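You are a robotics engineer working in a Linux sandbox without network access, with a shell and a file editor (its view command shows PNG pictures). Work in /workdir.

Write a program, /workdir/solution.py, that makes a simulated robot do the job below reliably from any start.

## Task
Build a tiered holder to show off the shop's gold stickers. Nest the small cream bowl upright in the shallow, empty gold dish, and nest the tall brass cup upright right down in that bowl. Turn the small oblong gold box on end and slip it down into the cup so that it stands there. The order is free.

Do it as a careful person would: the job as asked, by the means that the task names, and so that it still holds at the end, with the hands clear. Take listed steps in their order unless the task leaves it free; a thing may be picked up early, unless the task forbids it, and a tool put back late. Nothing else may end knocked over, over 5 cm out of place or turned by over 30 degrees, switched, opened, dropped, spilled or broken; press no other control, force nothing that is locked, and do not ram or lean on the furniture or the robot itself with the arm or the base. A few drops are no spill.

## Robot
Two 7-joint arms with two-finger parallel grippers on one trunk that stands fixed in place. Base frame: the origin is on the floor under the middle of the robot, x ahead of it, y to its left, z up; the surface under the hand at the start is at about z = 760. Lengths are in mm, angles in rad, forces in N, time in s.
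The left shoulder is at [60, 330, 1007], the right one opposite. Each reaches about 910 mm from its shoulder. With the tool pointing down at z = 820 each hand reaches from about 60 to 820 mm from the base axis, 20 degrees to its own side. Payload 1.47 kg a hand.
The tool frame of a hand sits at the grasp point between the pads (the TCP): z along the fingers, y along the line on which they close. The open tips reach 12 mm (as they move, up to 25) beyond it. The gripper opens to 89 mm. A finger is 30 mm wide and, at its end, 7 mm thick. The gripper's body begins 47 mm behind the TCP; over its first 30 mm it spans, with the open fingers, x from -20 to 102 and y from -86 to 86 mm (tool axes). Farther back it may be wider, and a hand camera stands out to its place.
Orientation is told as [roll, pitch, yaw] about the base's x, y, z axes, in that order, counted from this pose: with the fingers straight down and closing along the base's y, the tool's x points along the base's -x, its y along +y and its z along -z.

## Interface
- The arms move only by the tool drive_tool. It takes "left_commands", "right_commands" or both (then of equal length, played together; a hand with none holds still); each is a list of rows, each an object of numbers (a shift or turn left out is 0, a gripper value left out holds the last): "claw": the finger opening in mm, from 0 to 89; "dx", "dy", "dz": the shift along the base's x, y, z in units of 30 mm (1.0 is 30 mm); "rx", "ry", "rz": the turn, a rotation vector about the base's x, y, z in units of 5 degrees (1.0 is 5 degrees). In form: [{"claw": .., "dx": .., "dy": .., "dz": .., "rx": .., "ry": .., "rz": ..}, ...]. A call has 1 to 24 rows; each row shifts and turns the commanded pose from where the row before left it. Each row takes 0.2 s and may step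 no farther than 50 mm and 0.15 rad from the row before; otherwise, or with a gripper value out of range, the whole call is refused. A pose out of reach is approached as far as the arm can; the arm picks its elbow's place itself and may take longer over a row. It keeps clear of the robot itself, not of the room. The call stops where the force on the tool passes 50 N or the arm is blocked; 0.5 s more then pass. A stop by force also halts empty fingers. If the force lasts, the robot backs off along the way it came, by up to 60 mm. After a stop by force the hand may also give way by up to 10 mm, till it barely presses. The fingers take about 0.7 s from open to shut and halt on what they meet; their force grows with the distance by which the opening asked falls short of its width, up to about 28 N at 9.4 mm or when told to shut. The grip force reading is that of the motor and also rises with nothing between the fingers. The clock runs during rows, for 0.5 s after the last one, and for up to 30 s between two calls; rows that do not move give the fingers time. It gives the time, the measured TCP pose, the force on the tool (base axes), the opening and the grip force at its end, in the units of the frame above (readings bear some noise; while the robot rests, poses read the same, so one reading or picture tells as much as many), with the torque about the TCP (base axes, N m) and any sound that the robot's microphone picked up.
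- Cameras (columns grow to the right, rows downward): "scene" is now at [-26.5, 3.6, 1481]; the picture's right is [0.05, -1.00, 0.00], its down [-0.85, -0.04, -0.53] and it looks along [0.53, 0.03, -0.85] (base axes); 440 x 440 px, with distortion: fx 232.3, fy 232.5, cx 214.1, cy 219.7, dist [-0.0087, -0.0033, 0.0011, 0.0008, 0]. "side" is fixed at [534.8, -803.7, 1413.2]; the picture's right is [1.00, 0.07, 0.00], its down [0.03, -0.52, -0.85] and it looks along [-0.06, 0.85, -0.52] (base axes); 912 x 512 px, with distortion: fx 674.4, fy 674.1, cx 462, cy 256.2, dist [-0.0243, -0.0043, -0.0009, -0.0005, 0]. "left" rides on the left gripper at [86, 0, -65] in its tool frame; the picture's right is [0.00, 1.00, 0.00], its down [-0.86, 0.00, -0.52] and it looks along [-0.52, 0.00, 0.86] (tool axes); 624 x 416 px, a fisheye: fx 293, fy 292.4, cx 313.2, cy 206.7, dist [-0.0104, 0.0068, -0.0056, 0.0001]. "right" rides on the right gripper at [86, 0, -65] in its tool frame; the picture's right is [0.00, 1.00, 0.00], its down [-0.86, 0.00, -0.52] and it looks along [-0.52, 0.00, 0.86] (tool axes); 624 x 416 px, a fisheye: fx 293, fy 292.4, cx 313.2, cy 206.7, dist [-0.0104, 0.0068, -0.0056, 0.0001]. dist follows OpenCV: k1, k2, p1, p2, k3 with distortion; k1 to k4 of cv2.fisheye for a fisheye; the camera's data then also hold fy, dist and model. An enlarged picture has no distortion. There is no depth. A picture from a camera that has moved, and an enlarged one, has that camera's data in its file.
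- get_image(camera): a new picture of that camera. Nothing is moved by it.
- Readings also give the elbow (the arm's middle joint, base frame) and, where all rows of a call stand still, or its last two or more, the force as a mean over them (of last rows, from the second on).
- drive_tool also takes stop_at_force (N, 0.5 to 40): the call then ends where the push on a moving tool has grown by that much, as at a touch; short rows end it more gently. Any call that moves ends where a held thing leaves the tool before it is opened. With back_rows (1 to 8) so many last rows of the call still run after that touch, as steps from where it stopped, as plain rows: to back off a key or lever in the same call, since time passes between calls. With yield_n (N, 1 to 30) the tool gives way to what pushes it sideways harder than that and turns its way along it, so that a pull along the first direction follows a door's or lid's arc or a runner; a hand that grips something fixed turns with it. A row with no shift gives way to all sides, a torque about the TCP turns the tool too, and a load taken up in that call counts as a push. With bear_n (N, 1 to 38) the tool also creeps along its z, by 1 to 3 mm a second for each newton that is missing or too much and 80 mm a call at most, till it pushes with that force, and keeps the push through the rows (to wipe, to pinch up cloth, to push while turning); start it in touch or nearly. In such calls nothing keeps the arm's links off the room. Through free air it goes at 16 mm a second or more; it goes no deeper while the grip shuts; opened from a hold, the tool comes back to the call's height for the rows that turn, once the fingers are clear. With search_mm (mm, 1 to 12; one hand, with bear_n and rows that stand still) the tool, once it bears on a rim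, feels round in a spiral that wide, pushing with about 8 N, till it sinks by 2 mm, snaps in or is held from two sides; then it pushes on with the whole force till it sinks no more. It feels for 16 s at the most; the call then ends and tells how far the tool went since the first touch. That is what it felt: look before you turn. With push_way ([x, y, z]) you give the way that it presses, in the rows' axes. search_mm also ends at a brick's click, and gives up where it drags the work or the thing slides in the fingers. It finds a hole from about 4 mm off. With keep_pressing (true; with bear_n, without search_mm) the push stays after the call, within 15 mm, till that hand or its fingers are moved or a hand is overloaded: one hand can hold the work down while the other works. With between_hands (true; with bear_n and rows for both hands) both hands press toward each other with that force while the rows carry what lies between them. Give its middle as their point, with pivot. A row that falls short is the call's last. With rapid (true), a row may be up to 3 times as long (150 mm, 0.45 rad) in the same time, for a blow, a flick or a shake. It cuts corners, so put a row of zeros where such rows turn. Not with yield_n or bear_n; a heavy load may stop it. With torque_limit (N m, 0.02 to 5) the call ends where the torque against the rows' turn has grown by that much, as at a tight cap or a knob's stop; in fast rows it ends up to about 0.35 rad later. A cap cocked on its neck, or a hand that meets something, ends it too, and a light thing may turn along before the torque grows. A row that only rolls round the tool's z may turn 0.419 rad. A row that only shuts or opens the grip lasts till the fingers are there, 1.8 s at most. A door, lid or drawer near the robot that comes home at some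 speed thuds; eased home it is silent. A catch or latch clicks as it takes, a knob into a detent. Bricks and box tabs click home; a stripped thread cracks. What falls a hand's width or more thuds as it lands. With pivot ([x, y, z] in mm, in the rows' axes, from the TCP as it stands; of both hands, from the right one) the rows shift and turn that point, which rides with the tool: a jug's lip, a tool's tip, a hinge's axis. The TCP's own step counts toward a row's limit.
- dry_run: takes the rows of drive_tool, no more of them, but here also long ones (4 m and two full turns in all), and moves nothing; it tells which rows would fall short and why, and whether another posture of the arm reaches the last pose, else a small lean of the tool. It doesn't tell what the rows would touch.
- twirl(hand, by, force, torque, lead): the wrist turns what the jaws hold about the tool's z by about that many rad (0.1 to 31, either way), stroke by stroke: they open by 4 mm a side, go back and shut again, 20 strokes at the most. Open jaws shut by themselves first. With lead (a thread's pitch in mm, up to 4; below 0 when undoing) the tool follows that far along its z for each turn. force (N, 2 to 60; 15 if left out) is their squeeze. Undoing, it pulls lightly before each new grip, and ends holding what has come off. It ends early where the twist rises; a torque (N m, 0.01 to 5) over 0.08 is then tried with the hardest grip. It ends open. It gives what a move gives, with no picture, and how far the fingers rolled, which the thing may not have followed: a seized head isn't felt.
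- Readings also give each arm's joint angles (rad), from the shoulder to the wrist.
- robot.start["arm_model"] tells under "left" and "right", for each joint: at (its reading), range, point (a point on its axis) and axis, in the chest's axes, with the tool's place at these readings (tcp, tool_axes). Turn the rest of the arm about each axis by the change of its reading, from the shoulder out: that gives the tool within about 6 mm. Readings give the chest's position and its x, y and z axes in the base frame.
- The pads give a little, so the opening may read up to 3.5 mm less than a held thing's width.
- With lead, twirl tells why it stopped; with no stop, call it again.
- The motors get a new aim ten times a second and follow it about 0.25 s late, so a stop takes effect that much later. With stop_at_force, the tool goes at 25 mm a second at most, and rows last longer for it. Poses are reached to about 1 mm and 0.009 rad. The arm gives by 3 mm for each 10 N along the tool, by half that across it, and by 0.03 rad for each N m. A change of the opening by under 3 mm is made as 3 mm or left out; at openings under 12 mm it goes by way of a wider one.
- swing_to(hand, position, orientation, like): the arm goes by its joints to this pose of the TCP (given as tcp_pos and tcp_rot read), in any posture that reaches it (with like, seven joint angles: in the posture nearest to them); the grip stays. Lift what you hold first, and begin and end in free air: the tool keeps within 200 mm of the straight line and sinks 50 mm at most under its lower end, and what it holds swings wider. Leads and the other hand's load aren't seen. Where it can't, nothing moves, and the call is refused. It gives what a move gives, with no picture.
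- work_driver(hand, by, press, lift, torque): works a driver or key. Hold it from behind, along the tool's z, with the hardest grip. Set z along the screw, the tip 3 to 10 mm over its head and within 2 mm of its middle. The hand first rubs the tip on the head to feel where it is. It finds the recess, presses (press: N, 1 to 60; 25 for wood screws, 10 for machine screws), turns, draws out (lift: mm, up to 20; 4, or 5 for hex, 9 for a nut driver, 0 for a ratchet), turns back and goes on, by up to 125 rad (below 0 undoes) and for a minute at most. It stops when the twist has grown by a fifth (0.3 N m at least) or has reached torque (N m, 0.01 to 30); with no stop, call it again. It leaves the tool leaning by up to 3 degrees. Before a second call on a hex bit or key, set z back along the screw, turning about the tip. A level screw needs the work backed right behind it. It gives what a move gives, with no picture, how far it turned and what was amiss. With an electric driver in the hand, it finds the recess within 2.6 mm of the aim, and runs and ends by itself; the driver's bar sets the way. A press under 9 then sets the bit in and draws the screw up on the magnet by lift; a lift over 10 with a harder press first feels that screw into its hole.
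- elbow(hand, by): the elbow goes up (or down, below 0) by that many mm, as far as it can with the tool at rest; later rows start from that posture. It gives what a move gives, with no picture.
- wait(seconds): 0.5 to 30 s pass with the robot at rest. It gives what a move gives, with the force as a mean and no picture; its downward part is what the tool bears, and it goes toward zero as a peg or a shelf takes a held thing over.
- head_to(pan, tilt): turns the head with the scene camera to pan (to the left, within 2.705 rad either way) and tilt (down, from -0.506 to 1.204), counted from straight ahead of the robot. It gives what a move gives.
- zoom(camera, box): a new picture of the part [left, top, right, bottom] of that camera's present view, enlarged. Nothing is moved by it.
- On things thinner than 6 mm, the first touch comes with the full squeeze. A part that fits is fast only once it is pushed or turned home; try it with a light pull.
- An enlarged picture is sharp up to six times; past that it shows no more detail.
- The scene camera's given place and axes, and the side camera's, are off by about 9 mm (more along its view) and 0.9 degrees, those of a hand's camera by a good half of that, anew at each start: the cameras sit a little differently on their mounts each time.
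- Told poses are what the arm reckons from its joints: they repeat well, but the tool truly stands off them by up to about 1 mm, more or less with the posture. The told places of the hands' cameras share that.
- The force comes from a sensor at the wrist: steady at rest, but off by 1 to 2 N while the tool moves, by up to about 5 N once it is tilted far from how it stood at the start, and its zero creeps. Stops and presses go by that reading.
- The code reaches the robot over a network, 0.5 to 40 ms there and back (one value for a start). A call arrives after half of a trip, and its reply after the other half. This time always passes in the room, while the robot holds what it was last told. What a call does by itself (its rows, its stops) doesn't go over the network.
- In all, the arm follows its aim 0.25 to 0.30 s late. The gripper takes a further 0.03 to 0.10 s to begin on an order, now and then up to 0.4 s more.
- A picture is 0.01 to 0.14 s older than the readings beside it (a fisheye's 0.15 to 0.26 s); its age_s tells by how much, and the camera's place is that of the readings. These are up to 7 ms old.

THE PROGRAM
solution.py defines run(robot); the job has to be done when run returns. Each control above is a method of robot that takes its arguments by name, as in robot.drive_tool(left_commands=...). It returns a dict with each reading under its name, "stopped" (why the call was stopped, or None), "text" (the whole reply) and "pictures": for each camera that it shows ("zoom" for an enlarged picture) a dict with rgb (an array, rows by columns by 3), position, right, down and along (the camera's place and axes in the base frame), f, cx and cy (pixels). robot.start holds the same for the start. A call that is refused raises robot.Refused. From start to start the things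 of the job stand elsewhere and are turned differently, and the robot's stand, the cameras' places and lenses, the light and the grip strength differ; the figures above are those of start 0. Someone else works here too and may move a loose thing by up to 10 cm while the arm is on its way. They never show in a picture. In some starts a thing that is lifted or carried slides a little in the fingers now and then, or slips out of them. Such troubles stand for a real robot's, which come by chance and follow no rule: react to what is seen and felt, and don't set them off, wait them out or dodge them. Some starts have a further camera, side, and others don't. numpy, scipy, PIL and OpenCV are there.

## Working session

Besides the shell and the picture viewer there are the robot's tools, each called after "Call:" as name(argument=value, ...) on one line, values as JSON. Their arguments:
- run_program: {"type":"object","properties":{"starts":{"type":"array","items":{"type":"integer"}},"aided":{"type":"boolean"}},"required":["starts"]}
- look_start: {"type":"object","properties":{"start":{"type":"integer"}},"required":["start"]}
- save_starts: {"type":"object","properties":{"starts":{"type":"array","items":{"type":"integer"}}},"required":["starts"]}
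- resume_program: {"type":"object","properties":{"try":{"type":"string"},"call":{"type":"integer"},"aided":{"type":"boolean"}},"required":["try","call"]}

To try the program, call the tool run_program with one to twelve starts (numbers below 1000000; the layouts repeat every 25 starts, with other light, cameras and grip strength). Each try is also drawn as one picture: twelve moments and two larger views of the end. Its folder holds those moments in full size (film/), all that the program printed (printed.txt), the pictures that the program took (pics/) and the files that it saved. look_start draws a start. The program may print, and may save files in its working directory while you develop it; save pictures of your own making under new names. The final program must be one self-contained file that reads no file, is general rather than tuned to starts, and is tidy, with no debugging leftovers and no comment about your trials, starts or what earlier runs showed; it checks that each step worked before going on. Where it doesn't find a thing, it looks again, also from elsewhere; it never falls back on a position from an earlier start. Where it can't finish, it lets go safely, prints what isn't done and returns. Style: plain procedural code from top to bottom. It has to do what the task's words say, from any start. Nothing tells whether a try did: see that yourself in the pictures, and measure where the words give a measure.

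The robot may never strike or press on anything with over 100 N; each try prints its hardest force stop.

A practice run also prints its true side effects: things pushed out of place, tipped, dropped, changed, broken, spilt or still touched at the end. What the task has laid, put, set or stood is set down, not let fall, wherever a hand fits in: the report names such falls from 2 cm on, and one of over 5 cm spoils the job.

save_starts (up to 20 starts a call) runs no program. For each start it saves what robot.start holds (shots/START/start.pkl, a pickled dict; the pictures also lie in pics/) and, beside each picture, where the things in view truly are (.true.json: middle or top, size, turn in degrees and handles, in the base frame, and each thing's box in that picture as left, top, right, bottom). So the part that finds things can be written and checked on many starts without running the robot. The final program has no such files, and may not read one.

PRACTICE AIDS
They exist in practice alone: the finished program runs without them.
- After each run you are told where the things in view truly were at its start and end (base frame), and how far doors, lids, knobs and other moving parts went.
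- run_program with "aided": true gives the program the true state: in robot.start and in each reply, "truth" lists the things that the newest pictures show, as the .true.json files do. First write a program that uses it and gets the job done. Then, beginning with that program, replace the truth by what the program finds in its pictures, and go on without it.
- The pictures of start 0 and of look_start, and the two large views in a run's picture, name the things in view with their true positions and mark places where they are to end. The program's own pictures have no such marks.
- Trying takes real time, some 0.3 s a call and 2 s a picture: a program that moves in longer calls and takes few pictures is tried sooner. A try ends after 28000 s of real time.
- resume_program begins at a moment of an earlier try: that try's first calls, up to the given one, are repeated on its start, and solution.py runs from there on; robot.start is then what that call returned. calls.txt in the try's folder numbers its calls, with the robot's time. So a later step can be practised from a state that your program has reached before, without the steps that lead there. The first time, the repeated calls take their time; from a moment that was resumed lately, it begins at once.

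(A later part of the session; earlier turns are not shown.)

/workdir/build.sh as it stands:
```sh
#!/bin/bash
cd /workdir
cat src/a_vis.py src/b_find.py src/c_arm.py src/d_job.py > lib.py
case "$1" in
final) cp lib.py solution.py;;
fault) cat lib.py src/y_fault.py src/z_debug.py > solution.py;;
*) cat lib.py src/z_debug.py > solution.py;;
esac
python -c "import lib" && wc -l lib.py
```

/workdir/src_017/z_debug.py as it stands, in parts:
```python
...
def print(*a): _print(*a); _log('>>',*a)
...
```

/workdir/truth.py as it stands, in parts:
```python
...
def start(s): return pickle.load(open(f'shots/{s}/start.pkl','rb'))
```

```bash
cd /workdir && ls runs/019_start305 runs/021_start305 runs/020_start305 && cat runs/019_start305/printed.txt | cut -c1-400 && sed -n 140,185p runs/019_start305/calls.txt | cut -c1-260; cat runs/021_start305/printed.txt | cut -c1-1500
```

```text
runs/019_start305:
calls.txt
film
film.png
pics
printed.txt
solution.py

runs/020_start305:
calls.txt
film
film.png
log.txt
map.npy
path.txt
pics
printed.txt
solution.py
v001.pkl
v002.pkl
v003.pkl
v004.pkl
v005.pkl
v006.pkl
v007.pkl
v008.pkl
v009.pkl
v010.pkl
v011.pkl
v012.pkl
v013.pkl
v014.pkl
v015.pkl
v016.pkl
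v017.pkl
v018.pkl
v019.pkl
v020.pkl
v021.pkl
v022.pkl
v023.pkl
v024.pkl
v025.pkl
v026.pkl
v027.pkl
v028.pkl
v029.pkl
v030.pkl
v031.pkl
v032.pkl
v033.pkl
v034.pkl
v035.pkl
v036.pkl
v037.pkl
v038.pkl

runs/021_start305:
calls.txt
film
film.png
pics
printed.txt
solution.py
While working on the box: stopped in row 2 (left hand): the force on the tool passed its limit at 50 N (the readings are from after the stop); the commanded pose is now the measured one
The bowl stands in the dish.
The cup stands in the bowl.
The box stands in the cup.
140 205.9 s drive_tool
141 206.8 s drive_tool
142 211.2 s drive_tool
143 215.8 s drive_tool
144 222.4 s drive_tool
145 225.2 s drive_tool
146 226.2 s wait
147 226.3 s get_image
148 227.2 s drive_tool
149 228.2 s wait
150 228.2 s get_image
151 229.1 s drive_tool
152 230.1 s drive_tool
153 231.6 s drive_tool
154 232.6 s drive_tool
155 233.9 s drive_tool
156 235.5 s drive_tool
157 237.3 s swing_to
158 238.1 s drive_tool
159 239.1 s wait
160 239.1 s get_image
161 240.9 s drive_tool
162 241.9 s wait
163 242.0 s get_image
164 245.7 s drive_tool
165 246.5 s drive_tool
166 248.4 s swing_to
167 250.2 s drive_tool
168 251.2 s wait
169 251.2 s get_image
170 252.3 s drive_tool
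171 254.5 s drive_tool
172 255.7 s drive_tool
173 257.2 s drive_tool
174 258.5 s drive_tool
175 259.5 s drive_tool
176 260.6 s drive_tool
177 262.0 s drive_tool
178 263.0 s drive_tool
179 264.2 s swing_to
180 265.1 s drive_tool
181 266.2 s wait
182 266.2 s get_image
183 268.0 s drive_tool
184 269.0 s wait
185 269.1 s get_image
{'stopped': 'stopped in row 2 (left hand): the force on the tool passed its limit at 50 N (the readings are from after the stop); the commanded pose is now the measured one', 't': 259.5, 'left_tcp_pos': [390.7, 148.9, 885.9], 'left_tcp_rot': [0.002, 0.005, 2.948], 'left_wrist_force': [-0.7, 0.2, 0.0], 'left_moment': [-0.04, -0.09, 0.01], 'left_grip_width': 0.0, 'left_grasp_force': 20.5, 'left_joint angles': [0.365, -0.201, 0.134, 2.505, 0.037, 0.831, 0.279], 'left_elbow': [50.9, 325.8, 1304.0], "left joints allow a turn about the tool's z of": [3.491, -2.793]}
[{'name': 'brass cup', 'centre': [379.0, -6.0, 831.0], 'size': [86.0, 86.0, 100.0], 'yaw': -15.0, 'tilt': 2, 'foot_top_z': [779.0, 883.0]}, {'name': 'gold sticker box', 'centre': [385.0, 151.0, 810.0], 'size': [38.0, 100.0, 31.0], 'yaw': -12.0, 'tilt': 90, 'foot_top_z': [760.0, 860.0]}, {'name': 'brass cup', 'top': [379.0, -7.0, 785.0], 'size': [60.0, 60.0], 'yaw': -15.0}]
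[{'name': 'brass cup', 'centre': [379.0, -6.0, 831.0], 'size': [86.0, 86.0, 100.0], 'yaw': -15.0, 'tilt': 2, 'foot_top_z': [779.0, 883.0]}, {'name': 'gold sticker box', 'centre': [385.0, 151.0, 810.0], 'size': [38.0, 100.0, 31.0], 'yaw': -12.0, 'tilt': 90, 'foot_top_z': [760.0, 860.0]}, {'name': 'brass cup', 'top': [379.0, -7.0, 785.0], 'size': [60.0, 60.0], 'yaw': -15.0}]
```

```bash
cd /workdir && cat runs/020_start309/log.txt | cut -c1-220 | tail -70
```

```text
  24.6 calib [-2.6 -0.9  7.8] [-0.1  0.4 -0. ] dt 4.22
  52.6 calib [6.9 4.3 6.1] [-0.4  0.4 -0.3] dt 4.19
  52.6 recognise [1, 2, 3] dish [260.9  -7.2 775.3] lean 1.5 sup 0.90 shown 1.00 | err [-0.2  1.  -1.7] true tilt 0 z [760.0, 778.0] dt 1.66
  52.6 recognise [1, 2, 3] bowl [ 299.5 -252.6  809. ] lean 1.9 sup 0.94 shown 1.00 | err [-0.2 -0.9  1.3] true tilt 0 z [760.0, 809.0] dt 1.62
  52.6 recognise [1, 2, 3] cup [338.8 200.2 859. ] lean 1.7 sup 0.91 shown 1.00 | err [-0.7  1.4 -0.9] true tilt 0 z [760.0, 860.0] dt 2.88
  52.6 recognise [1, 2, 3] box [816.5 -17.2 775.6] lean 88.8 sup 0.89 shown 1.00 | err [-0.5 -0.2  0.6] true tilt 0 z [760.0, 791.0] dt 9.04
  52.6 map dt 2.58
  81.1 recognise [15, 16] dish [262.   -6.9 777.4] lean 1.2 sup 0.90 shown 1.00 | err [0.9 1.2 0.4] true tilt 0 z [760.0, 778.0] dt 0.44
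  81.1 examined dish [] dish [262.   -6.9 777.4] s0.28 bowl [ 299.5 -252.6  809. ] s0.78 cup [338.8 200.2 859. ] s0.48 box [816.5 -17.2 775.6] s0.66
  91.8 recognise [17, 18] bowl [ 299.6 -252.9  809.3] lean 1.6 sup 0.99 shown 1.00 | err [-0.  -0.7  1.6] true tilt 0 z [760.0, 809.0] dt 0.38
  91.8 examined bowl [] dish [262.   -6.9 777.4] s0.28 bowl [ 299.6 -252.9  809.3] s0.76 cup [338.8 200.2 859. ] s0.48 box [816.5 -17.2 775.6] s0.66
 105.4 picked right [ 354.1 -252.2  814.5] [269.7   0.1 -12.1] w 6.5 q [ 0.2 -0.1 -0.   2.6  0.1  0.8 -1.4] bowl [ 299.8 -252.3  808. ] lean 0.0 sup 1.00 shown 0.97 | err [ 0.8 -0.3  0.3] true tilt 0 z [760.0, 809.0] dt 
 111.2 carried right [312.7 -24.5 850.6] [249.9   0.  -12. ] w 6.5 q [ 0.5  0.   0.3  2.4  0.3  0.8 -0.6] dt 0.4
 112.2 held 20 bowl [261.8  -6.7 843.9] lean 1.1 sup 1.00 shown 0.69 | err [-0.4 -1.2  0.2] true tilt 0 z [795.0, 845.0]
 112.2 base dish [262.2  -8.3 777.2] lean 1.1 sup 1.00 shown 0.43 | err [ 1.  -0.3  0.2] true tilt 0 z [760.0, 778.0]
 114.5   stop: stopped in row 6 (right hand): the force on the tool changed by as much as was asked; the 
 116.2 let go right [314.2 -25.1 818.5] [249.9   0.1 -12. ] w 6.5 q [ 0.5  0.1  0.3  2.4  0.2  0.8 -0.6] foot [262.8  -7.4 763.9] F [0.2, 0.0, -0.5]
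 126.0 recognise [21, 22] bowl [264.6  -6.8 814.1] lean 1.1 sup 1.00 shown 1.00 | err [ 0.2 -0.9  2.4] true tilt 0 z [764.0, 813.0] dt 0.4
 126.0 examined bowl ['bowl'] dish [263.6  -8.2 779.2] s0.59 bowl [264.6  -6.8 814.1] s0.71 cup [338.8 200.2 859. ] s0.48 box [816.5 -17.2 775.6] s0.66
 136.9 recognise [23, 24] cup [338.6 200.  859.3] lean 0.3 sup 0.89 shown 1.00 | err [ 0.7  1.2 -0.7] true tilt 0 z [760.0, 860.0] dt 0.6
 136.9 examined cup ['bowl'] dish [263.6  -8.2 779.2] s0.59 bowl [264.6  -6.8 814.1] s0.71 cup [338.6 200.  859.3] s0.63 box [816.5 -17.2 775.6] s0.66
 154.4 picked left [368.6 175.5 857.5] [50.1  0.   0.2] w 6.5 q [ 0.5 -0.2 -0.   2.6 -0.   0.7 -1.8] cup [338.2 200.4 860. ] lean 0.0 sup 0.87 shown 0.97 | err [0.2 1.4 0. ] true tilt 0 z [760.0, 860.0] dt 5.69
 160.4 carried left [294.2 -33.  930.1] [50.   0.2 -0.2] w 6.5 q [ 0.7 -0.1  0.3  2.2  0.   1.  -1.3] dt 0.27
 161.4 held 26 cup [264.   -5.8 933.5] lean 0.4 sup 0.87 shown 0.66 | err [-0.2  0.9  1.5] true tilt 1 z [832.0, 933.0]
 161.4 base bowl [263.5  -6.4 814.1] lean 1.0 sup 1.00 shown 0.52 | err [-1.  -0.4  2.4] true tilt 0 z [764.0, 813.0]
 164.6   stop: stopped in row 5 (left hand): the force on the tool changed by as much as was asked; the c
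 166.2 let go left [294.2 -32.3 879.5] [50.   0.2 -0.2] w 6.5 q [ 0.7 -0.   0.3  2.3  0.   0.8 -1.3] foot [263.4  -6.1 782.7] F [-0.2, 0.2, -1.8]
 175.5 recognise [27, 28] cup [263.5  -4.2 881.1] lean 0.6 sup 0.96 shown 1.00 | err [0.1 1.6 0.1] true tilt 2 z [780.0, 883.0] dt 0.57
 175.5 recognise [27, 28] None dt 0.81
 175.5 examined cup ['bowl', 'cup'] dish [263.6  -8.2 779.2] s0.59 bowl [265.3  -5.1 812.6] s0.67 cup [263.5  -4.2 881.1] s0.51 box [816.5 -17.2 775.6] s0.66
 184.6 recognise [29, 30] box [817.2 -16.2 777.6] lean 89.8 sup 0.94 shown 1.00 | err [0.2 0.8 2.6] true tilt 0 z [760.0, 791.0] dt 1.94
 184.6 examined box ['bowl', 'cup'] dish [263.6  -8.2 779.2] s0.59 bowl [265.3  -5.1 812.6] s0.67 cup [263.5  -4.2 881.1] s0.51 box [817.2 -16.2 777.6] s0.83
 202.7 picked left [801.  -16.3 791.2] [177.7  38.   -0.2] w 37.3 q [ 0.5  1.2 -0.1  1.  -0.4  0.4  0.8] box [816.9 -16.3 775.3] lean 90.0 sup 0.95 shown 1.00 | err [-0.1  0.7  0.3] true tilt 0 z [760.0, 791.0] dt 3.53
 219.5 carried left [344.2 209.5 880.4] [217.1 -51.9   0.1] w 37.3 q [ 0.3  0.2 -0.3  2.2  0.5  1.6  0.4] dt 0.34
 220.5 held 32 box [322.6 194.1 867.2] lean 7.1 sup 0.92 shown 0.57 | err [0.6 1.1 0.2] true tilt 96 z [815.0, 918.0]
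 222.6 held 33 box [330.3 199.7 863.8] lean 1.9 sup 0.90 shown 0.56 | err [0.3 0.7 0.8] true tilt 89 z [813.0, 914.0]
 231.1   stop: stopped in row 5 (left hand): the force on the tool changed by as much as was asked; the c
 232.7 let go left [350.9 215.5 827.2] [217.  -45.2   0.2] w 37.3 q [ 0.3  0.2 -0.3  2.3  0.5  1.3  0.4] foot [330.3 200.4 760.7] F [-0.9, -0.2, 1.1]
 243.0 recognise [34, 35] box [331.8 201.8 809.9] lean 0.2 sup 0.89 shown 1.00 | err [-0.2  0.8 -0.1] true tilt 90 z [760.0, 860.0] dt 1.99
 243.0 examined box ['bowl', 'cup'] dish [263.6  -8.2 779.2] s0.59 bowl [265.3  -5.1 812.6] s0.67 cup [263.5  -4.2 881.1] s0.51 box [331.8 201.8 809.9] s0.46
 255.8 picked left [331.5 201.7 858.5] [126.7   0.1   0.1] w 30.4 q [ 0.4 -0.4  0.   2.8  0.   0.8 -0.5] box [331.7 201.8 810. ] lean 0.0 sup 0.92 shown 1.00 | err [-0.3  0.8  0. ] true tilt 90 z [760.0, 860.0] dt 1.12
 262.9 carried left [ 263.8   -4.5 1026.1] [126.8  -0.3  -0.1] w 30.4 q [ 0.6 -0.3  0.4  2.2  0.1  1.3 -0. ] dt 0.35
 263.9 held 37 box [249.9  10.6 968.8] lean 9.6 sup 0.89 shown 0.45 | err [-14.1  15.6  -9.2] true tilt 90 z [927.0, 1028.0]
 263.9 base cup [263.6  -3.7 880.6] lean 0.7 sup 0.95 shown 0.81 | err [ 0.2  2.1 -0.4] true tilt 2 z [780.0, 883.0]
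 271.5 held 38 box [276.2 -16.1 978.6] lean 9.5 sup 0.89 shown 0.77 | err [-0.8  1.9 -0.4] true tilt 89 z [926.0, 1031.0]
 271.5 base cup [263.5  -3.4 880.7] lean 0.7 sup 1.00 shown 0.57 | err [ 0.1  2.4 -0.3] true tilt 2 z [780.0, 883.0]
 279.4 held 39 box [247.4  13.6 967.6] lean 11.6 sup 0.89 shown 0.45 | err [-16.6  18.6 -10.4] true tilt 90 z [927.0, 1028.0]
 279.4 base cup [263.4  -3.6 880.5] lean 0.8 sup 0.93 shown 0.81 | err [ 0.   2.2 -0.5] true tilt 2 z [780.0, 883.0]
 286.8 held 40 box [277.6 -18.4 975.4] lean 9.5 sup 1.00 shown 0.38 | err [-0.4  1.6  1.4] true tilt 88 z [921.0, 1027.0]
 286.8 base cup [264.   -3.7 880.6] lean 0.7 sup 0.95 shown 0.42 | err [ 0.6  2.  -0.3] true tilt 2 z [780.0, 883.0]
 299.2   stop: stopped in row 4 (left hand): the force on the tool changed by as much as was asked; the c
 300.4   stop: stopped in row 2 (left hand): the force on the tool changed by as much as was asked; the c
 301.4 let go left [264.3  -4.1 892. ] [126.9   2.4   0.8] w 30.4 q [ 0.6 -0.2  0.4  2.5  0.1  0.8 -0. ] foot [264.7  -5.2 789.8] F [-0.5, -0.1, 0.7]
 310.8 recognise [41, 42] box [261.   -3.  836.5] lean 3.0 sup 0.94 shown 1.00 | err [-3.   2.   1.5] true tilt 91 z [785.0, 886.0] dt 1.4
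 310.8 recognise [41, 42] None dt 0.89
 310.8 examined box ['bowl', 'box', 'cup'] dish [263.6  -8.2 779.2] s0.59 bowl [264.9  -4.9 813. ] s0.69 cup [263.5  -4.  881.3] s0.68 box [261.   -3.  836.5] s0.75
 317.0 >> The bowl stands in the dish.
 317.0 >> The cup stands in the bowl.
 317.0 >> The box stands in the cup.
 317.0 end cpu 84.57
 317.0 FINAL {'dish': ([261.0, -8.0, 769.0], 0), 'bowl': ([264.0, -7.0, 788.0], 0), 'cup': ([264.0, -6.0, 831.0], 2), 'box': ([264.0, -5.0, 835.0], 91)}
```

```bash
cd /workdir && cat > solution.py <<'EOF'
def run(robot):
    print({k: v for k, v in robot.start.items() if k.startswith("left") or k in ("t", "stopped")})
    r = robot.get_image(camera="left")
    print([t for t in r.get("truth", []) if "centre" in t and ("box" in t["name"] or "cup" in t["name"])])
    r = robot.get_image(camera="scene")
    print([t for t in r.get("truth", []) if "centre" in t])
EOF
```

```text
(no output)
```

Call:
resume_program(try="019_start305", call=174, aided=true)

```text
start 305: the program ran to its end; ended at 259 s after 2 calls; force stops 0; side effects: gold foil pack is still touched; picture: runs/022_start305/film.png
truly, at the start (base frame, mm): small bowl middle [327.0, -181.0, 784.0], turned 76.0 degrees; coin dish top [380.0, -8.0, 762.0], turned -171.0 degrees; brass cup middle [416.0, 275.0, 810.0], turned -17.0 degrees; bead bowl top [327.0, -181.0, 765.0], turned 76.0 degrees; gold sticker box middle [817.0, 83.0, 775.0], turned -92.0 degrees; brass cup top [416.0, 275.0, 764.0], turned -17.0 degrees; wooden rubber stamp middle [490.0, -100.0, 799.0], turned -90.0 degrees; sticker pack middle [496.0, 245.0, 817.0], turned -90.0 degrees; sticker pack middle [524.0, 250.0, 819.0], turned -90.0 degrees; sticker pack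 middle [538.0, 255.0, 821.0], turned -90.0 degrees; sticker pack middle [552.0, 263.0, 817.0], turned -90.0 degrees; sticker pack middle [582.0, 232.0, 825.0], turned -90.0 degrees; coin dish middle [380.0, -8.0, 769.0], turned -171.0 degrees; sticker pack middle [566.0, 248.0, 817.0], turned -90.0 degrees; ink pad middle [540.0, -230.0, 768.0], turned -90.0 degrees; sticker pack middle [595.0, 245.0, 819.0], turned -90.0 degrees
truly, at the end (base frame, mm): small bowl middle [379.0, -6.0, 788.0], turned 96.0 degrees; coin dish top [380.0, -8.0, 762.0], turned -171.0 degrees; brass cup middle [379.0, -6.0, 831.0], turned -15.0 degrees; bead bowl top [379.0, -6.0, 769.0], turned 96.0 degrees; gold sticker box middle [384.0, 151.0, 810.0], turned -11.0 degrees; brass cup top [379.0, -7.0, 785.0], turned -15.0 degrees; sticker pack middle [496.0, 245.0, 817.0], turned -90.0 degrees; sticker pack middle [524.0, 250.0, 819.0], turned -90.0 degrees; sticker pack middle [538.0, 255.0, 821.0], turned -90.0 degrees; coin dish middle [380.0, -8.0, 769.0], turned -171.0 degrees; kraft card middle [500.0, 30.0, 760.0], turned -93.0 degrees; sticker pack middle [552.0, 263.0, 817.0], turned -90.0 degrees; sticker pack middle [566.0, 248.0, 817.0], turned -90.0 degrees; clear tray middle [552.0, 248.0, 785.0], turned -90.0 degrees; sticker pack middle [582.0, 232.0, 825.0], turned -90.0 degrees; tape drawer middle [380.0, 190.0, 659.0], slid to 0.0 (shut 0.0, open 300.0)
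truly, parts that move: stamp frame slides from 0 (shut) to 14 (open) mm: -0 at the start, -0 to -0 on the way, -0 at the end; wrapping drawer slides from 0 (shut) to 300 (open) mm: 0 at the start, 0 to 0 on the way, 0 at the end; postal scale tare button slides from 0 (shut) to 2 (open) mm: -0 at the start, -0 to -0 on the way, -0 at the end; tape drawer slides from 0 (shut) to 300 (open) mm: 0 at the start, 0 to 0 on the way, 0 at the end
-0.002, 2.948], 'left_wrist_force': [-0.2, -0.1, -0.1], 'left_moment': [-0.01, -0.05, 0.01], 'left_grip_width': 30.4, 'left_grasp_force': 18.3, 'left_joint angles': [0.365, -0.182, 0.136, 2.51, 0.033, 0.813, 0.281], 'left_elbow': [55.9, 323.8, 1305.0], "left joints allow a turn about the tool's z of": [3.491, -2.793]}
[{'name': 'brass cup', 'centre': [379.0, -6.0, 831.0], 'size': [86.0, 86.0, 100.0], 'yaw': -15.0, 'tilt': 2, 'foot_top_z': [779.0, 883.0]}, {'name': 'gold sticker box', 'centre': [384.0, 151.0, 810.0], 'size': [38.0, 100.0, 31.0], 'yaw': -11.0, 'tilt': 90, 'foot_top_z': [760.0, 860.0]}]
[{'name': 'small bowl', 'centre': [379.0, -6.0, 788.0], 'size': [112.0, 109.0, 49.0], 'yaw': 96.0, 'tilt': 0, 'foot_top_z': [764.0, 813.0]}, {'name': 'brass cup', 'centre': [379.0, -6.0, 831.0], 'size': [86.0, 86.0, 100.0], 'yaw': -15.0, 'tilt': 2, 'foot_top_z': [779.0, 883.0]}, {'name': 'gold sticker box', 'centre': [384.0, 151.0, 810.0], 'size': [38.0, 100.0, 31.0], 'yaw': -11.0, 'tilt': 90, 'foot_top_z': [760.0, 860.0]}, {'name': 'sticker pack', 'centre': [496.0, 245.0, 817.0], 'size': [110.0, 2.0, 108.0], 'yaw': -90.0, 'tilt': 12, 'foot_top_z': [764.0, 870.0]}, {'name': 'sticker pack', 'centre': [524.0, 250.0, 819.0], 'size': [110.0, 2.0, 112.0], 'yaw': -90.0, 'tilt': 12, 'foot_top_z': [764.0, 874.0]}, {'name': 'sticker pack', 'centre':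 [538.0, 255.0, 821.0], 'size': [110.0, 2.0, 116.0], 'yaw': -90.0, 'tilt': 13, 'foot_top_z': [764.0, 878.0]}, {'name': 'coin dish', 'centre': [380.0, -8.0, 769.0], 'size': [110.0, 107.0, 18.0], 'yaw': -171.0, 'tilt': 0, 'foot_top_z': [760.0, 778.0]}, {'name': 'kraft card', 'centre': [500.0, 30.0, 760.0], 'size': [127.0, 76.0, 1.0], 'yaw': -93.0, 'tilt': 0, 'foot_top_z': [760.0, 761.0]}, {'name': 'sticker pack', 'centre': [552.0, 263.0, 817.0], 'size': [110.0, 2.0, 108.0], 'yaw': -90.0, 'tilt': 12, 'foot_top_z': [764.0, 870.0]}, {'name': 'sticker pack', 'centre': [566.0, 248.0, 817.0], 'size': [110.0, 2.0, 108.0], 'yaw': -90.0, 'tilt': 12, 'foot_top_z': [764.0, 870.0]}, {'name': 'clear tray', 'centre': [552.0, 248.0, 785.0], 'size': [150.0, 118.0, 50.0], 'yaw': -90.0, 'tilt': 0, 'foot_top_z': [760.0, 810.0]}, {'name': 'sticker pack', 'centre': [582.0, 232.0, 825.0], 'size': [105.0, 2.0, 124.0], 'yaw': -90.0, 'tilt': 13, 'foot_top_z': [764.0, 886.0]}, {'name': 'tape drawer', 'centre': [380.0, 190.0, 659.0], 'handles': [[195.0, 190.0, 672.0]], 'moves': 'slides', 'axis': [-1.0, 0.0, 0.0], 'now': 0.0, 'shut_open': [0.0, 300.0]}]
```

```bash
cd /workdir && ./build.sh final && cat src/a_vis.py
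```

```text
1151 lib.py
"""Build a tiered holder: the cream bowl in the gold dish, the brass cup in the bowl, the gold box on end in the cup.

The hand cameras first look over the desk, to find the four things by their edges and to map what else stands there.
The stack is then built from the bottom up. Each thing is measured again from close by, taken, lowered into its base
until it touches, and looked at once more. The box is stood on the desk in between, so that it can be held by its top.
"""
import cv2
import numpy as np
from scipy import ndimage
from scipy.optimize import least_squares
from scipy.spatial.transform import Rotation

# Lengths are in mm, angles in degrees. A pose is a pair: position and axes (as columns) in the base frame.
TABLE = 760.0
UP = np.array([0.0, 0.0, 1.0])
DOWN = np.diag([-1.0, 1.0, -1.0])
CAMERA = np.array([86.0, 0.0, -65.0])
SHOULDER = (60.0, 330.0)
DESK = (120.0, 960.0, -620.0, 660.0)
MAP_STEP = 6.0
HIGH = 985.0
GLARE = np.log(245 + 10)
SIDE = {"left": 1, "right": -1}

# A round thing is placed by the middle of its rim, the box by its middle; z runs along their height or length.
BOX = np.array([37.5, 30.5, 100.0])
RADIUS = {"dish": 54.6, "bowl": 55.6, "cup": 42.3}
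FOOT = {"dish": 28.0, "bowl": 36.0, "cup": 43.0}
HEIGHT = {"dish": 17.0, "bowl": 48.0, "cup": 100.0, "box": BOX[2] / 2}

# What each thing goes into, and how far under that rim its foot comes to rest.
BASE = {"bowl": "dish", "cup": "bowl", "box": "cup"}
SINK = {"bowl": 13.0, "cup": 31.5, "box": 96.0}


class Trouble(Exception):
    """A step did not go as it should."""


# ---------------------------------------------------------------- geometry

def unit(v):
    v = np.asarray(v, float)
    return v / (np.linalg.norm(v, axis=-1, keepdims=True) + 1e-12)


def turn(vector):
    return Rotation.from_rotvec(vector).as_matrix()


def apart(a, b):
    """Level distance between two points."""
    return float(np.hypot(a[0] - b[0], a[1] - b[1]))


def angle_between(a, b):
    return float(np.degrees(np.arccos(np.clip(unit(a) @ unit(b), -1, 1))))


def heading(degrees):
    return np.array([np.cos(np.radians(degrees)), np.sin(np.radians(degrees)), 0.0])


def at_height(point, z):
    return np.array([point[0], point[1], z], float)


def circle(radius, z=0.0, count=90):
    a = np.arange(count) * 2 * np.pi / count
    return np.column_stack([radius * np.cos(a), radius * np.sin(a), np.full(count, z)])


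def cuboid(low, high):
    xs, ys, zs = zip(low, high)
    return np.array([[x, y, z] for x in xs for y in ys for z in zs], float)


def plane(area, z, step):
    """Points of a level grid over area (x0, x1, y0, y1); its rows run along x."""
    x, y = np.meshgrid(np.arange(area[0], area[1], step), np.arange(area[2], area[3], step), indexing="ij")
    return np.stack([x, y, np.full(x.shape, float(z))], -1)


def around(point, reach):
    return point[0] - reach, point[0] + reach, point[1] - reach, point[1] + reach


def make_thing(kind, centre, axes=np.eye(3), sunk=False):
    """A thing at a pose; sunk tells that its lower part is hidden in what it stands in."""
    return {"kind": kind, "centre": np.array(centre, float), "axes": np.array(axes, float), "sunk": sunk}


def outline(thing):
    """Points whose hull holds the thing."""
    kind = thing["kind"]
    if kind == "box":
        points = cuboid(-BOX / 2, BOX / 2)
    else:
        points = np.vstack([circle(RADIUS[kind] + 1, 0, 24), circle(FOOT[kind], -HEIGHT[kind], 24),
                            circle(0.7 * RADIUS[kind] + 0.3 * FOOT[kind] + 1, -0.6 * HEIGHT[kind], 24)])
    return thing["centre"] + points @ thing["axes"].T


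def foot(thing):
    return thing["centre"] - HEIGHT[thing["kind"]] * thing["axes"][:, 2]


def lean(thing):
    return angle_between(thing["axes"][:, 2], UP)


def righting(thing):
    """The least turn that brings the thing upright."""
    return turn(unit(np.cross(thing["axes"][:, 2], UP)) * np.radians(lean(thing)))


def levelled(thing):
    """The thing set level where it nearly is, and on the table where it nearly stands on it."""
    n = np.argmax(np.abs(thing["axes"][2]))
    up = thing["axes"][:, n] * np.sign(thing["axes"][2, n])
    if angle_between(up, UP) > 3.5:
        return thing
    thing = dict(thing, axes=turn(np.cross(up, UP)) @ thing["axes"])
    gap = outline(thing)[:, 2].min() - TABLE
    return dict(thing, centre=thing["centre"] - UP * gap * (gap < 3.5))


def carried(thing, before, after):
    """The thing after the tool that holds it has gone from one pose to another."""
    rotation = after[1] @ before[1].T
    return dict(thing, centre=after[0] + rotation @ (thing["centre"] - before[0]), axes=rotation @ thing["axes"])


def placing(thing, pose, rotation, place):
    """The tool pose at which the thing held at pose is turned by rotation and has its foot at place."""
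    return place + rotation @ (pose[0] - foot(thing)), rotation @ pose[1]


def hand_parts(opening):
    """Convex pieces of the fingers, their links and the gripper's body, in tool axes."""
    inner, tip = opening / 2, 24.5 - 12 * max(0.0, (opening - 35) / 54) ** 2
    parts = [cuboid([-17, -53, -90], [17, 53, -51])]
    for side in ([1, 1, 1], [1, -1, 1]):
        parts.append(side * cuboid([-15, inner, tip - 42], [15, inner + 8, tip]))
        parts.append(side * cuboid([-7, inner, tip - 42], [7, inner + 15, tip - 8]))
        parts.append(side * np.vstack([cuboid([-12, inner + 2, tip - 50], [12, inner + 17, tip - 40]),
                                       cuboid([-12, 0.5 * inner + 6, -55], [12, 0.8 * inner + 53, -42])]))
    return parts


# ---------------------------------------------------------------- cameras

def make_view(picture, error=np.zeros(6)):
    """A picture with its camera; error is how the camera is shifted and turned on its mount."""
    axes = np.column_stack([picture["right"], picture["down"], picture["along"]])
    return {"picture": picture, "position": picture["position"] + axes @ error[:3], "axes": axes @ turn(error[3:])}


def project(view, points):
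    """Pixel places of base-frame points in a hand camera's fisheye picture."""
    picture = view["picture"]
    x, y, z = np.moveaxis((points - view["position"]) @ view["axes"], -1, 0)
    k = picture["dist"]
    r = np.hypot(x, y) + 1e-9
    t = np.minimum(np.arctan2(r, z), 1.5)
    t2 = t * t
    scale = t * (1 + t2 * (k[0] + t2 * (k[1] + t2 * (k[2] + t2 * k[3])))) / r
    return np.stack([picture["cx"] + picture["f"] * x * scale, picture["cy"] + picture["fy"] * y * scale], -1)


def sample(image, pixels):
    pixels = pixels.astype(np.float32)
    return cv2.remap(image, pixels[..., 0], pixels[..., 1], cv2.INTER_LINEAR)


def without(view, points, margin=3):
    """The view with the hull of these points masked out."""
    hull = cv2.convexHull(np.round(project(view, points)).astype(np.int32))
    mask = view["mask"].copy()
    cv2.fillConvexPoly(mask, hull, 0)
    cv2.polylines(mask, [hull], True, 0, 2 * margin)
    return {**view, "mask": mask}


def hand_view(picture, error, pose, opening):
    """A hand camera's view in log colours, with the dark corners and the hand itself masked out."""
    view = make_view(picture, error)
    rgb = picture["rgb"].astype(np.float32)
    view["log"] = np.log(cv2.GaussianBlur(rgb, (0, 0), 0.7) + 10)
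    v, u = np.mgrid[:rgb.shape[0], :rgb.shape[1]]
    mask = (np.hypot(u - picture["cx"], v - picture["cy"]) < 1.02 * picture["f"]).astype(np.uint8)
    view["mask"] = cv2.erode(mask, np.ones((5, 5)), borderValue=0)
    for part in hand_parts(opening):
        view = without(view, pose[0] + part @ pose[1].T, 4)
    slopes = np.hypot(*np.gradient(view["log"], axis=(0, 1)))
    view["grain"] = float(np.percentile(np.linalg.norm(slopes, axis=-1)[view["mask"] > 0], 30))
    return view


def calibrate(views):
    """How a hand camera really sits on its mount, from features that several of its views share."""
    sift = cv2.SIFT_create(2500, contrastThreshold=0.02)
    grid = plane((350, 1000, -600, 600), TABLE + 25, 1.0)
    found = []
    for view in views:
        pixels = project(view, grid)
        grey = sample(cv2.cvtColor(view["picture"]["rgb"], cv2.COLOR_RGB2GRAY), pixels)
        keys, descriptors = sift.detectAndCompute(grey, cv2.erode(sample(view["mask"], pixels), np.ones((9, 9))))
        found.append(([grid[0, 0] + [k.pt[1], k.pt[0], 0] for k in keys], descriptors))
    index, rays = [], []
    for i, (places_i, descriptors_i) in enumerate(found):
        for j, (places_j, descriptors_j) in enumerate(found[:i]):
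            baseline = np.linalg.norm(views[i]["position"] - views[j]["position"])
            if min(len(places_i), len(places_j)) < 2 or baseline < 40:
                continue
            for best, second in cv2.BFMatcher().knnMatch(descriptors_i, descriptors_j, k=2):
                a, b = places_i[best.queryIdx], places_j[best.trainIdx]
                if best.distance < 0.72 * second.distance and apart(a, b) < 120:
                    index.append((i, j))
                    rays.append([(p - views[n]["position"]) @ views[n]["axes"] for p, n in ((a, i), (b, j))])
    if len(index) < 40:
        return np.zeros(6)
    index, rays = np.array(index), unit(rays)
    spread = np.array([4, 4, 4, 0.008, 0.008, 0.008])

    def misses(x):
        moved = [make_view(view["picture"], x * spread) for view in views]
        origins = np.array([view["position"] for view in moved])[index]
        ways = np.einsum("npij,npj->npi", np.array([view["axes"] for view in moved])[index], rays)
        sides = np.cross(unit(origins[:, 1] - origins[:, 0])[:, None], ways)
        gaps = np.sum(sides[:, 0] * ways[:, 1], -1) / np.sqrt(np.sum(sides**2, (1, 2)) / 2)
        return np.r_[300 * gaps, 1.5 * x]

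    x = np.zeros(6)
    for scale in (4.0, 1.5, 0.7):
        x = least_squares(misses, x, loss="cauchy", f_scale=scale).x
    return x * spread


# ---------------------------------------------------------------- finding things

def edge_field(view, grid):
    """Edges as seen on a plane, as complex numbers of twice their normal's angle, and where the view shows it."""
    pixels = project(view, grid)
    seen = cv2.erode(sample(view["mask"], pixels), np.ones((3, 3))).astype(np.float32)
    per_cell = np.sqrt(np.sum(np.gradient(pixels, axis=0) ** 2 + np.gradient(pixels, axis=1) ** 2, -1) / 2)
    gx, gy = np.gradient(sample(view["log"], pixels), axis=(0, 1))
    noise = (3 * view["grain"] * per_cell) ** 2 + 1e-9
    return seen * np.sum((gx + 1j * gy) ** 2, -1) / (np.sum(gx**2 + gy**2, -1) + noise), seen


def correlate(field, kernel):
    return sum(cv2.filter2D(part(field).astype(np.float32), -1, part(kernel).astype(np.float32),
                            borderType=cv2.BORDER_CONSTANT) for part in (np.real, np.imag))


def peaks(score, count, gap):
    score = score.copy()
    for _ in range(count):
        i, j = np.unravel_index(np.argmax(score), score.shape)
        yield i, j, float(score[i, j])
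        score[max(0, i - gap):i + gap + 1, max(0, j - gap):j + gap + 1] = -1


def search_rims(views, kind, area, heights, count=4, step=2.0):
    """Likely places of a level rim of this kind, best first."""
    radius = RADIUS[kind]
    half = int(radius / step) + 4
    offsets = step * (np.arange(-half, half + 1)[:, None] + 1j * np.arange(-half, half + 1))
    band = np.exp(-0.5 * ((np.abs(offsets) - radius) / 1.8) ** 2)
    band /= band.sum()
    scores = []
    for z in heights:
        grid = plane(area, z, step)
        field, seen = map(sum, zip(*[edge_field(view, grid) for view in views]))
        weight = np.maximum(seen, 1)
        shown = correlate(seen / weight + 0j, band + 0j)
        scores.append(correlate(field / weight, band * np.exp(2j * np.angle(offsets))) / np.maximum(shown, 0.6))
    best = np.argmax(scores, 0)
    centres = [at_height(grid[i, j], heights[best[i, j]]) for i, j, _ in peaks(np.max(scores, 0), count, 8)]
    return [make_thing(kind, centre, sunk=centre[2] > TABLE + HEIGHT[kind] + 15) for centre in centres]


def search_boxes(views, area, poses, count=5, step=2.0):
    """Likely poses of the box, best first; poses lists (its upright edge, the height of its top face)."""
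    half = int(56 / step)
    offsets = step * (np.arange(-half, half + 1)[:, None] + 1j * np.arange(-half, half + 1))
    found = []
    for upright, z in poses:
        grid = plane(area, z, step)
        field, seen = map(sum, zip(*[edge_field(view, grid) for view in views]))
        field /= np.maximum(seen, 1)
        first, second = [n for n in range(3) if n != upright]
        length, width = BOX[first] / 2, BOX[second] / 2
        yaws = np.arange(0, 180, 6 if upright == 2 else 4)
        scores = []
        for yaw in np.radians(yaws):
            local = offsets * np.exp(-1j * yaw)
            sides = []
            for along, across, reach, offset, normal in ((local.real, local.imag, length, width, -1),
                                                         (local.imag, local.real, width, length, 1)):
                for sign in (1, -1):
                    band = np.exp(-0.5 * ((across - sign * offset) / 1.6) ** 2) * (np.abs(along) < reach - 2)
                    sides.append(correlate(field, band / band.sum() * normal * np.exp(2j * yaw)))
            scores.append(0.5 * np.mean(sides, 0) + 0.5 * np.min(sides, 0))
        best = np.argmax(scores, 0)
        for i, j, score in peaks(np.max(scores, 0), count, 5):
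            axes = np.zeros((3, 3))
            axes[:, first], axes[:, upright] = heading(yaws[best[i, j]]), UP
            axes[:, second] = np.cross(axes[:, (second + 1) % 3], axes[:, (second + 2) % 3])
            centre = grid[i, j] - UP * BOX[upright] / 2
            found.append((score, make_thing("box", centre, axes, sunk=z > TABLE + BOX[2] + 15)))
    return [thing for _, thing in sorted(found, key=lambda pair: -pair[0])[:count]]


def model_edges(thing, view):
    """Points and tangents, in the thing's axes, of the edges that the view may show, and which are sure to show."""
    kind = thing["kind"]
    eye = (view["position"] - thing["centre"]) @ thing["axes"]
    if kind == "box":
        points, tangents = [], []
        for n in range(3):
            a, b = (n + 1) % 3, (n + 2) % 3
            for sign_a, sign_b in ((1, 1), (1, -1), (-1, 1), (-1, -1)):
                if max(sign_a * eye[a] - BOX[a] / 2, sign_b * eye[b] - BOX[b] / 2) > 0.1 * np.linalg.norm(eye):
                    for along in np.arange(3 - BOX[n] / 2, BOX[n] / 2 - 2, 3.0):
                        point = np.zeros(3)
                        point[[n, a, b]] = along, sign_a * BOX[a] / 2, sign_b * BOX[b] / 2
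                        points.append(point)
                        tangents.append(np.eye(3)[n])
        points, tangents, face = np.array(points), np.array(tangents), np.argmax(np.abs(eye) - BOX / 2)
        if thing["sunk"]:
            top = points[:, 2] == BOX[2] / 2
            return points[top], tangents[top], np.ones(top.sum(), bool)
        return points, tangents, points[:, face] == np.sign(eye[face]) * BOX[face] / 2
    rim, bottom, sides = circle(RADIUS[kind]), np.zeros((0, 3)), np.zeros((0, 3))
    if kind == "cup" and np.hypot(eye[0], eye[1]) > max(1.4 * FOOT[kind], 0.5 * abs(eye[2])):
        facing = rim[:, :2] @ eye[:2] > FOOT[kind] ** 2
        rim = rim[facing | (eye[2] > 0)]
        bottom = circle(FOOT[kind], -HEIGHT[kind])[(facing | (eye[2] < -HEIGHT[kind])) & (not thing["sunk"])]
        bearing, spread = np.arctan2(eye[1], eye[0]), np.arccos(FOOT[kind] / np.hypot(eye[0], eye[1]))
        sides = np.array([FOOT[kind] * heading(np.degrees(bearing + sign * spread)) - UP * depth
                          for sign in (1, -1) for depth in np.arange(6, 60 if thing["sunk"] else 96, 4.0)])
    tangents = np.vstack([unit(np.cross(UP, np.vstack([bottom, rim]))), np.tile(UP, (len(sides), 1))])
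    return np.vstack([bottom, rim, sides]), tangents, np.arange(len(tangents)) >= len(bottom)


def edge_profiles(view, points, tangents, offsets):
    """Strength of edges that run along the model's edge, at pixel offsets to its side."""
    pixels = project(view, points)
    ways = project(view, points + tangents) - pixels
    normals = unit(ways) @ [[0, 1], [-1, 0]]
    aside, ahead = normals[:, None], unit(ways)[:, None]
    line = pixels[:, None] + offsets[:, None] * aside
    across = sum(sample(view["log"], line + 0.7 * aside + shift * ahead)
                 - sample(view["log"], line - 0.7 * aside + shift * ahead) for shift in (-1.3, 0, 1.3)) / 4.2
    along = (sample(view["log"], line + ahead) - sample(view["log"], line - ahead)) / 2
    across, along = np.linalg.norm(across, axis=-1), np.linalg.norm(along, axis=-1)
    strength = np.maximum(across - 1.5 * along - view["grain"], 0) * sample(view["mask"], line)
    glare = sample(view["log"], line[:, np.abs(offsets) <= 2]).min((1, 2)) > GLARE
    seen = (sample(view["mask"], pixels[:, None])[:, 0] > 0) & ~glare
    return pixels, normals, strength * seen[:, None], seen


def fit(thing, views, play=(10, 10, 10, 10, 10, 10), pose=None, reach=5.0):
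    """Draw the thing's edges onto those in the views; play is how far it may shift along and turn about pose's axes.

    The result tells the share of its edges that is in view (shown), the share of those that the pictures bear out
    (support) and their contrast (sharpness).
    """
    pivot, frame = pose or (thing["centre"], np.eye(3))
    spread = np.r_[play[:3], np.radians(play[3:])].astype(float)
    offsets = np.arange(-3 * reach - 2, 3 * reach + 2.1, 0.5)

    def posed(x):
        step = x * spread
        return carried(thing, (pivot, frame), (pivot + frame @ step[:3], frame @ turn(step[3:])))

    x = np.zeros(6)
    for window in np.r_[np.geomspace(reach, 1.3, 10), [1.3] * 4]:
        now, nudged = posed(x), [posed(x + 1e-3 * e) for e in np.eye(6)]
        normal, right, backing, strengths, total = np.eye(6), -x, 0, [], 0
        for view in views:
            points, tangents, sure = model_edges(now, view)
            if len(points) == 0:
                continue
            pixels, normals, strength, seen = edge_profiles(
                view, now["centre"] + points @ now["axes"].T, tangents @ now["axes"].T, offsets)
            shifts = [project(view, other["centre"] + points @ other["axes"].T) - pixels for other in nudged]
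            slopes = np.sum(shifts * normals, -1).T / 1e-3
            rim_width = 1.3 * view["picture"]["f"] / np.linalg.norm(now["centre"] - view["position"])
            band = window if thing["kind"] == "box" else max(window, rim_width)
            near = np.exp(-0.5 * (offsets / band) ** 2)
            pull = strength / (strength + 0.15) * near
            weight = pull.sum(1) / (pull.sum(1) + 0.06 * near.sum())
            shift = pull @ offsets / (pull.sum(1) + 1e-9)
            normal += 0.3 * (slopes.T * weight) @ slopes
            right += 0.3 * (slopes.T * weight) @ (1.5 * shift)
            strongest = strength[sure & seen][:, np.abs(offsets) <= 1.3 * band].max(1)
            backing, total = backing + np.sum(strongest > 2.5 * view["grain"]), total + sure.sum()
            strengths.extend(strongest)
        x = x + np.linalg.solve(normal, right)
    return dict(posed(x), support=backing / max(len(strengths), 0.25 * total, 1),
                shown=len(strengths) / max(total, 1), sharpness=np.median(strengths or [0]))


def colour_of(thing, view):
    """Brightness and warmth (red over blue) at points of the thing's top, but for those lost in glare."""
    if thing["kind"] == "box":
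        upright = np.argmax(np.abs(thing["axes"][2]))
        spans = [np.linspace(-0.38, 0.38, 9) * size for size in BOX]
        spans[upright] = [np.sign(thing["axes"][2, upright]) * BOX[upright] / 2]
        points = np.stack(np.meshgrid(*spans), -1).reshape(-1, 3)
    else:
        points = np.vstack([circle(share * RADIUS[thing["kind"]], 0, 30) for share in (0.35, 0.6, 0.75, 0.87)])
    pixels = project(view, thing["centre"] + points @ thing["axes"].T)[:, None]
    red, green, blue = sample(view["log"], pixels)[:, 0].T
    seen = (sample(view["mask"], pixels)[:, 0] > 0) & (green < GLARE)
    return np.column_stack([(red + green) / 2, red - blue])[seen]
```

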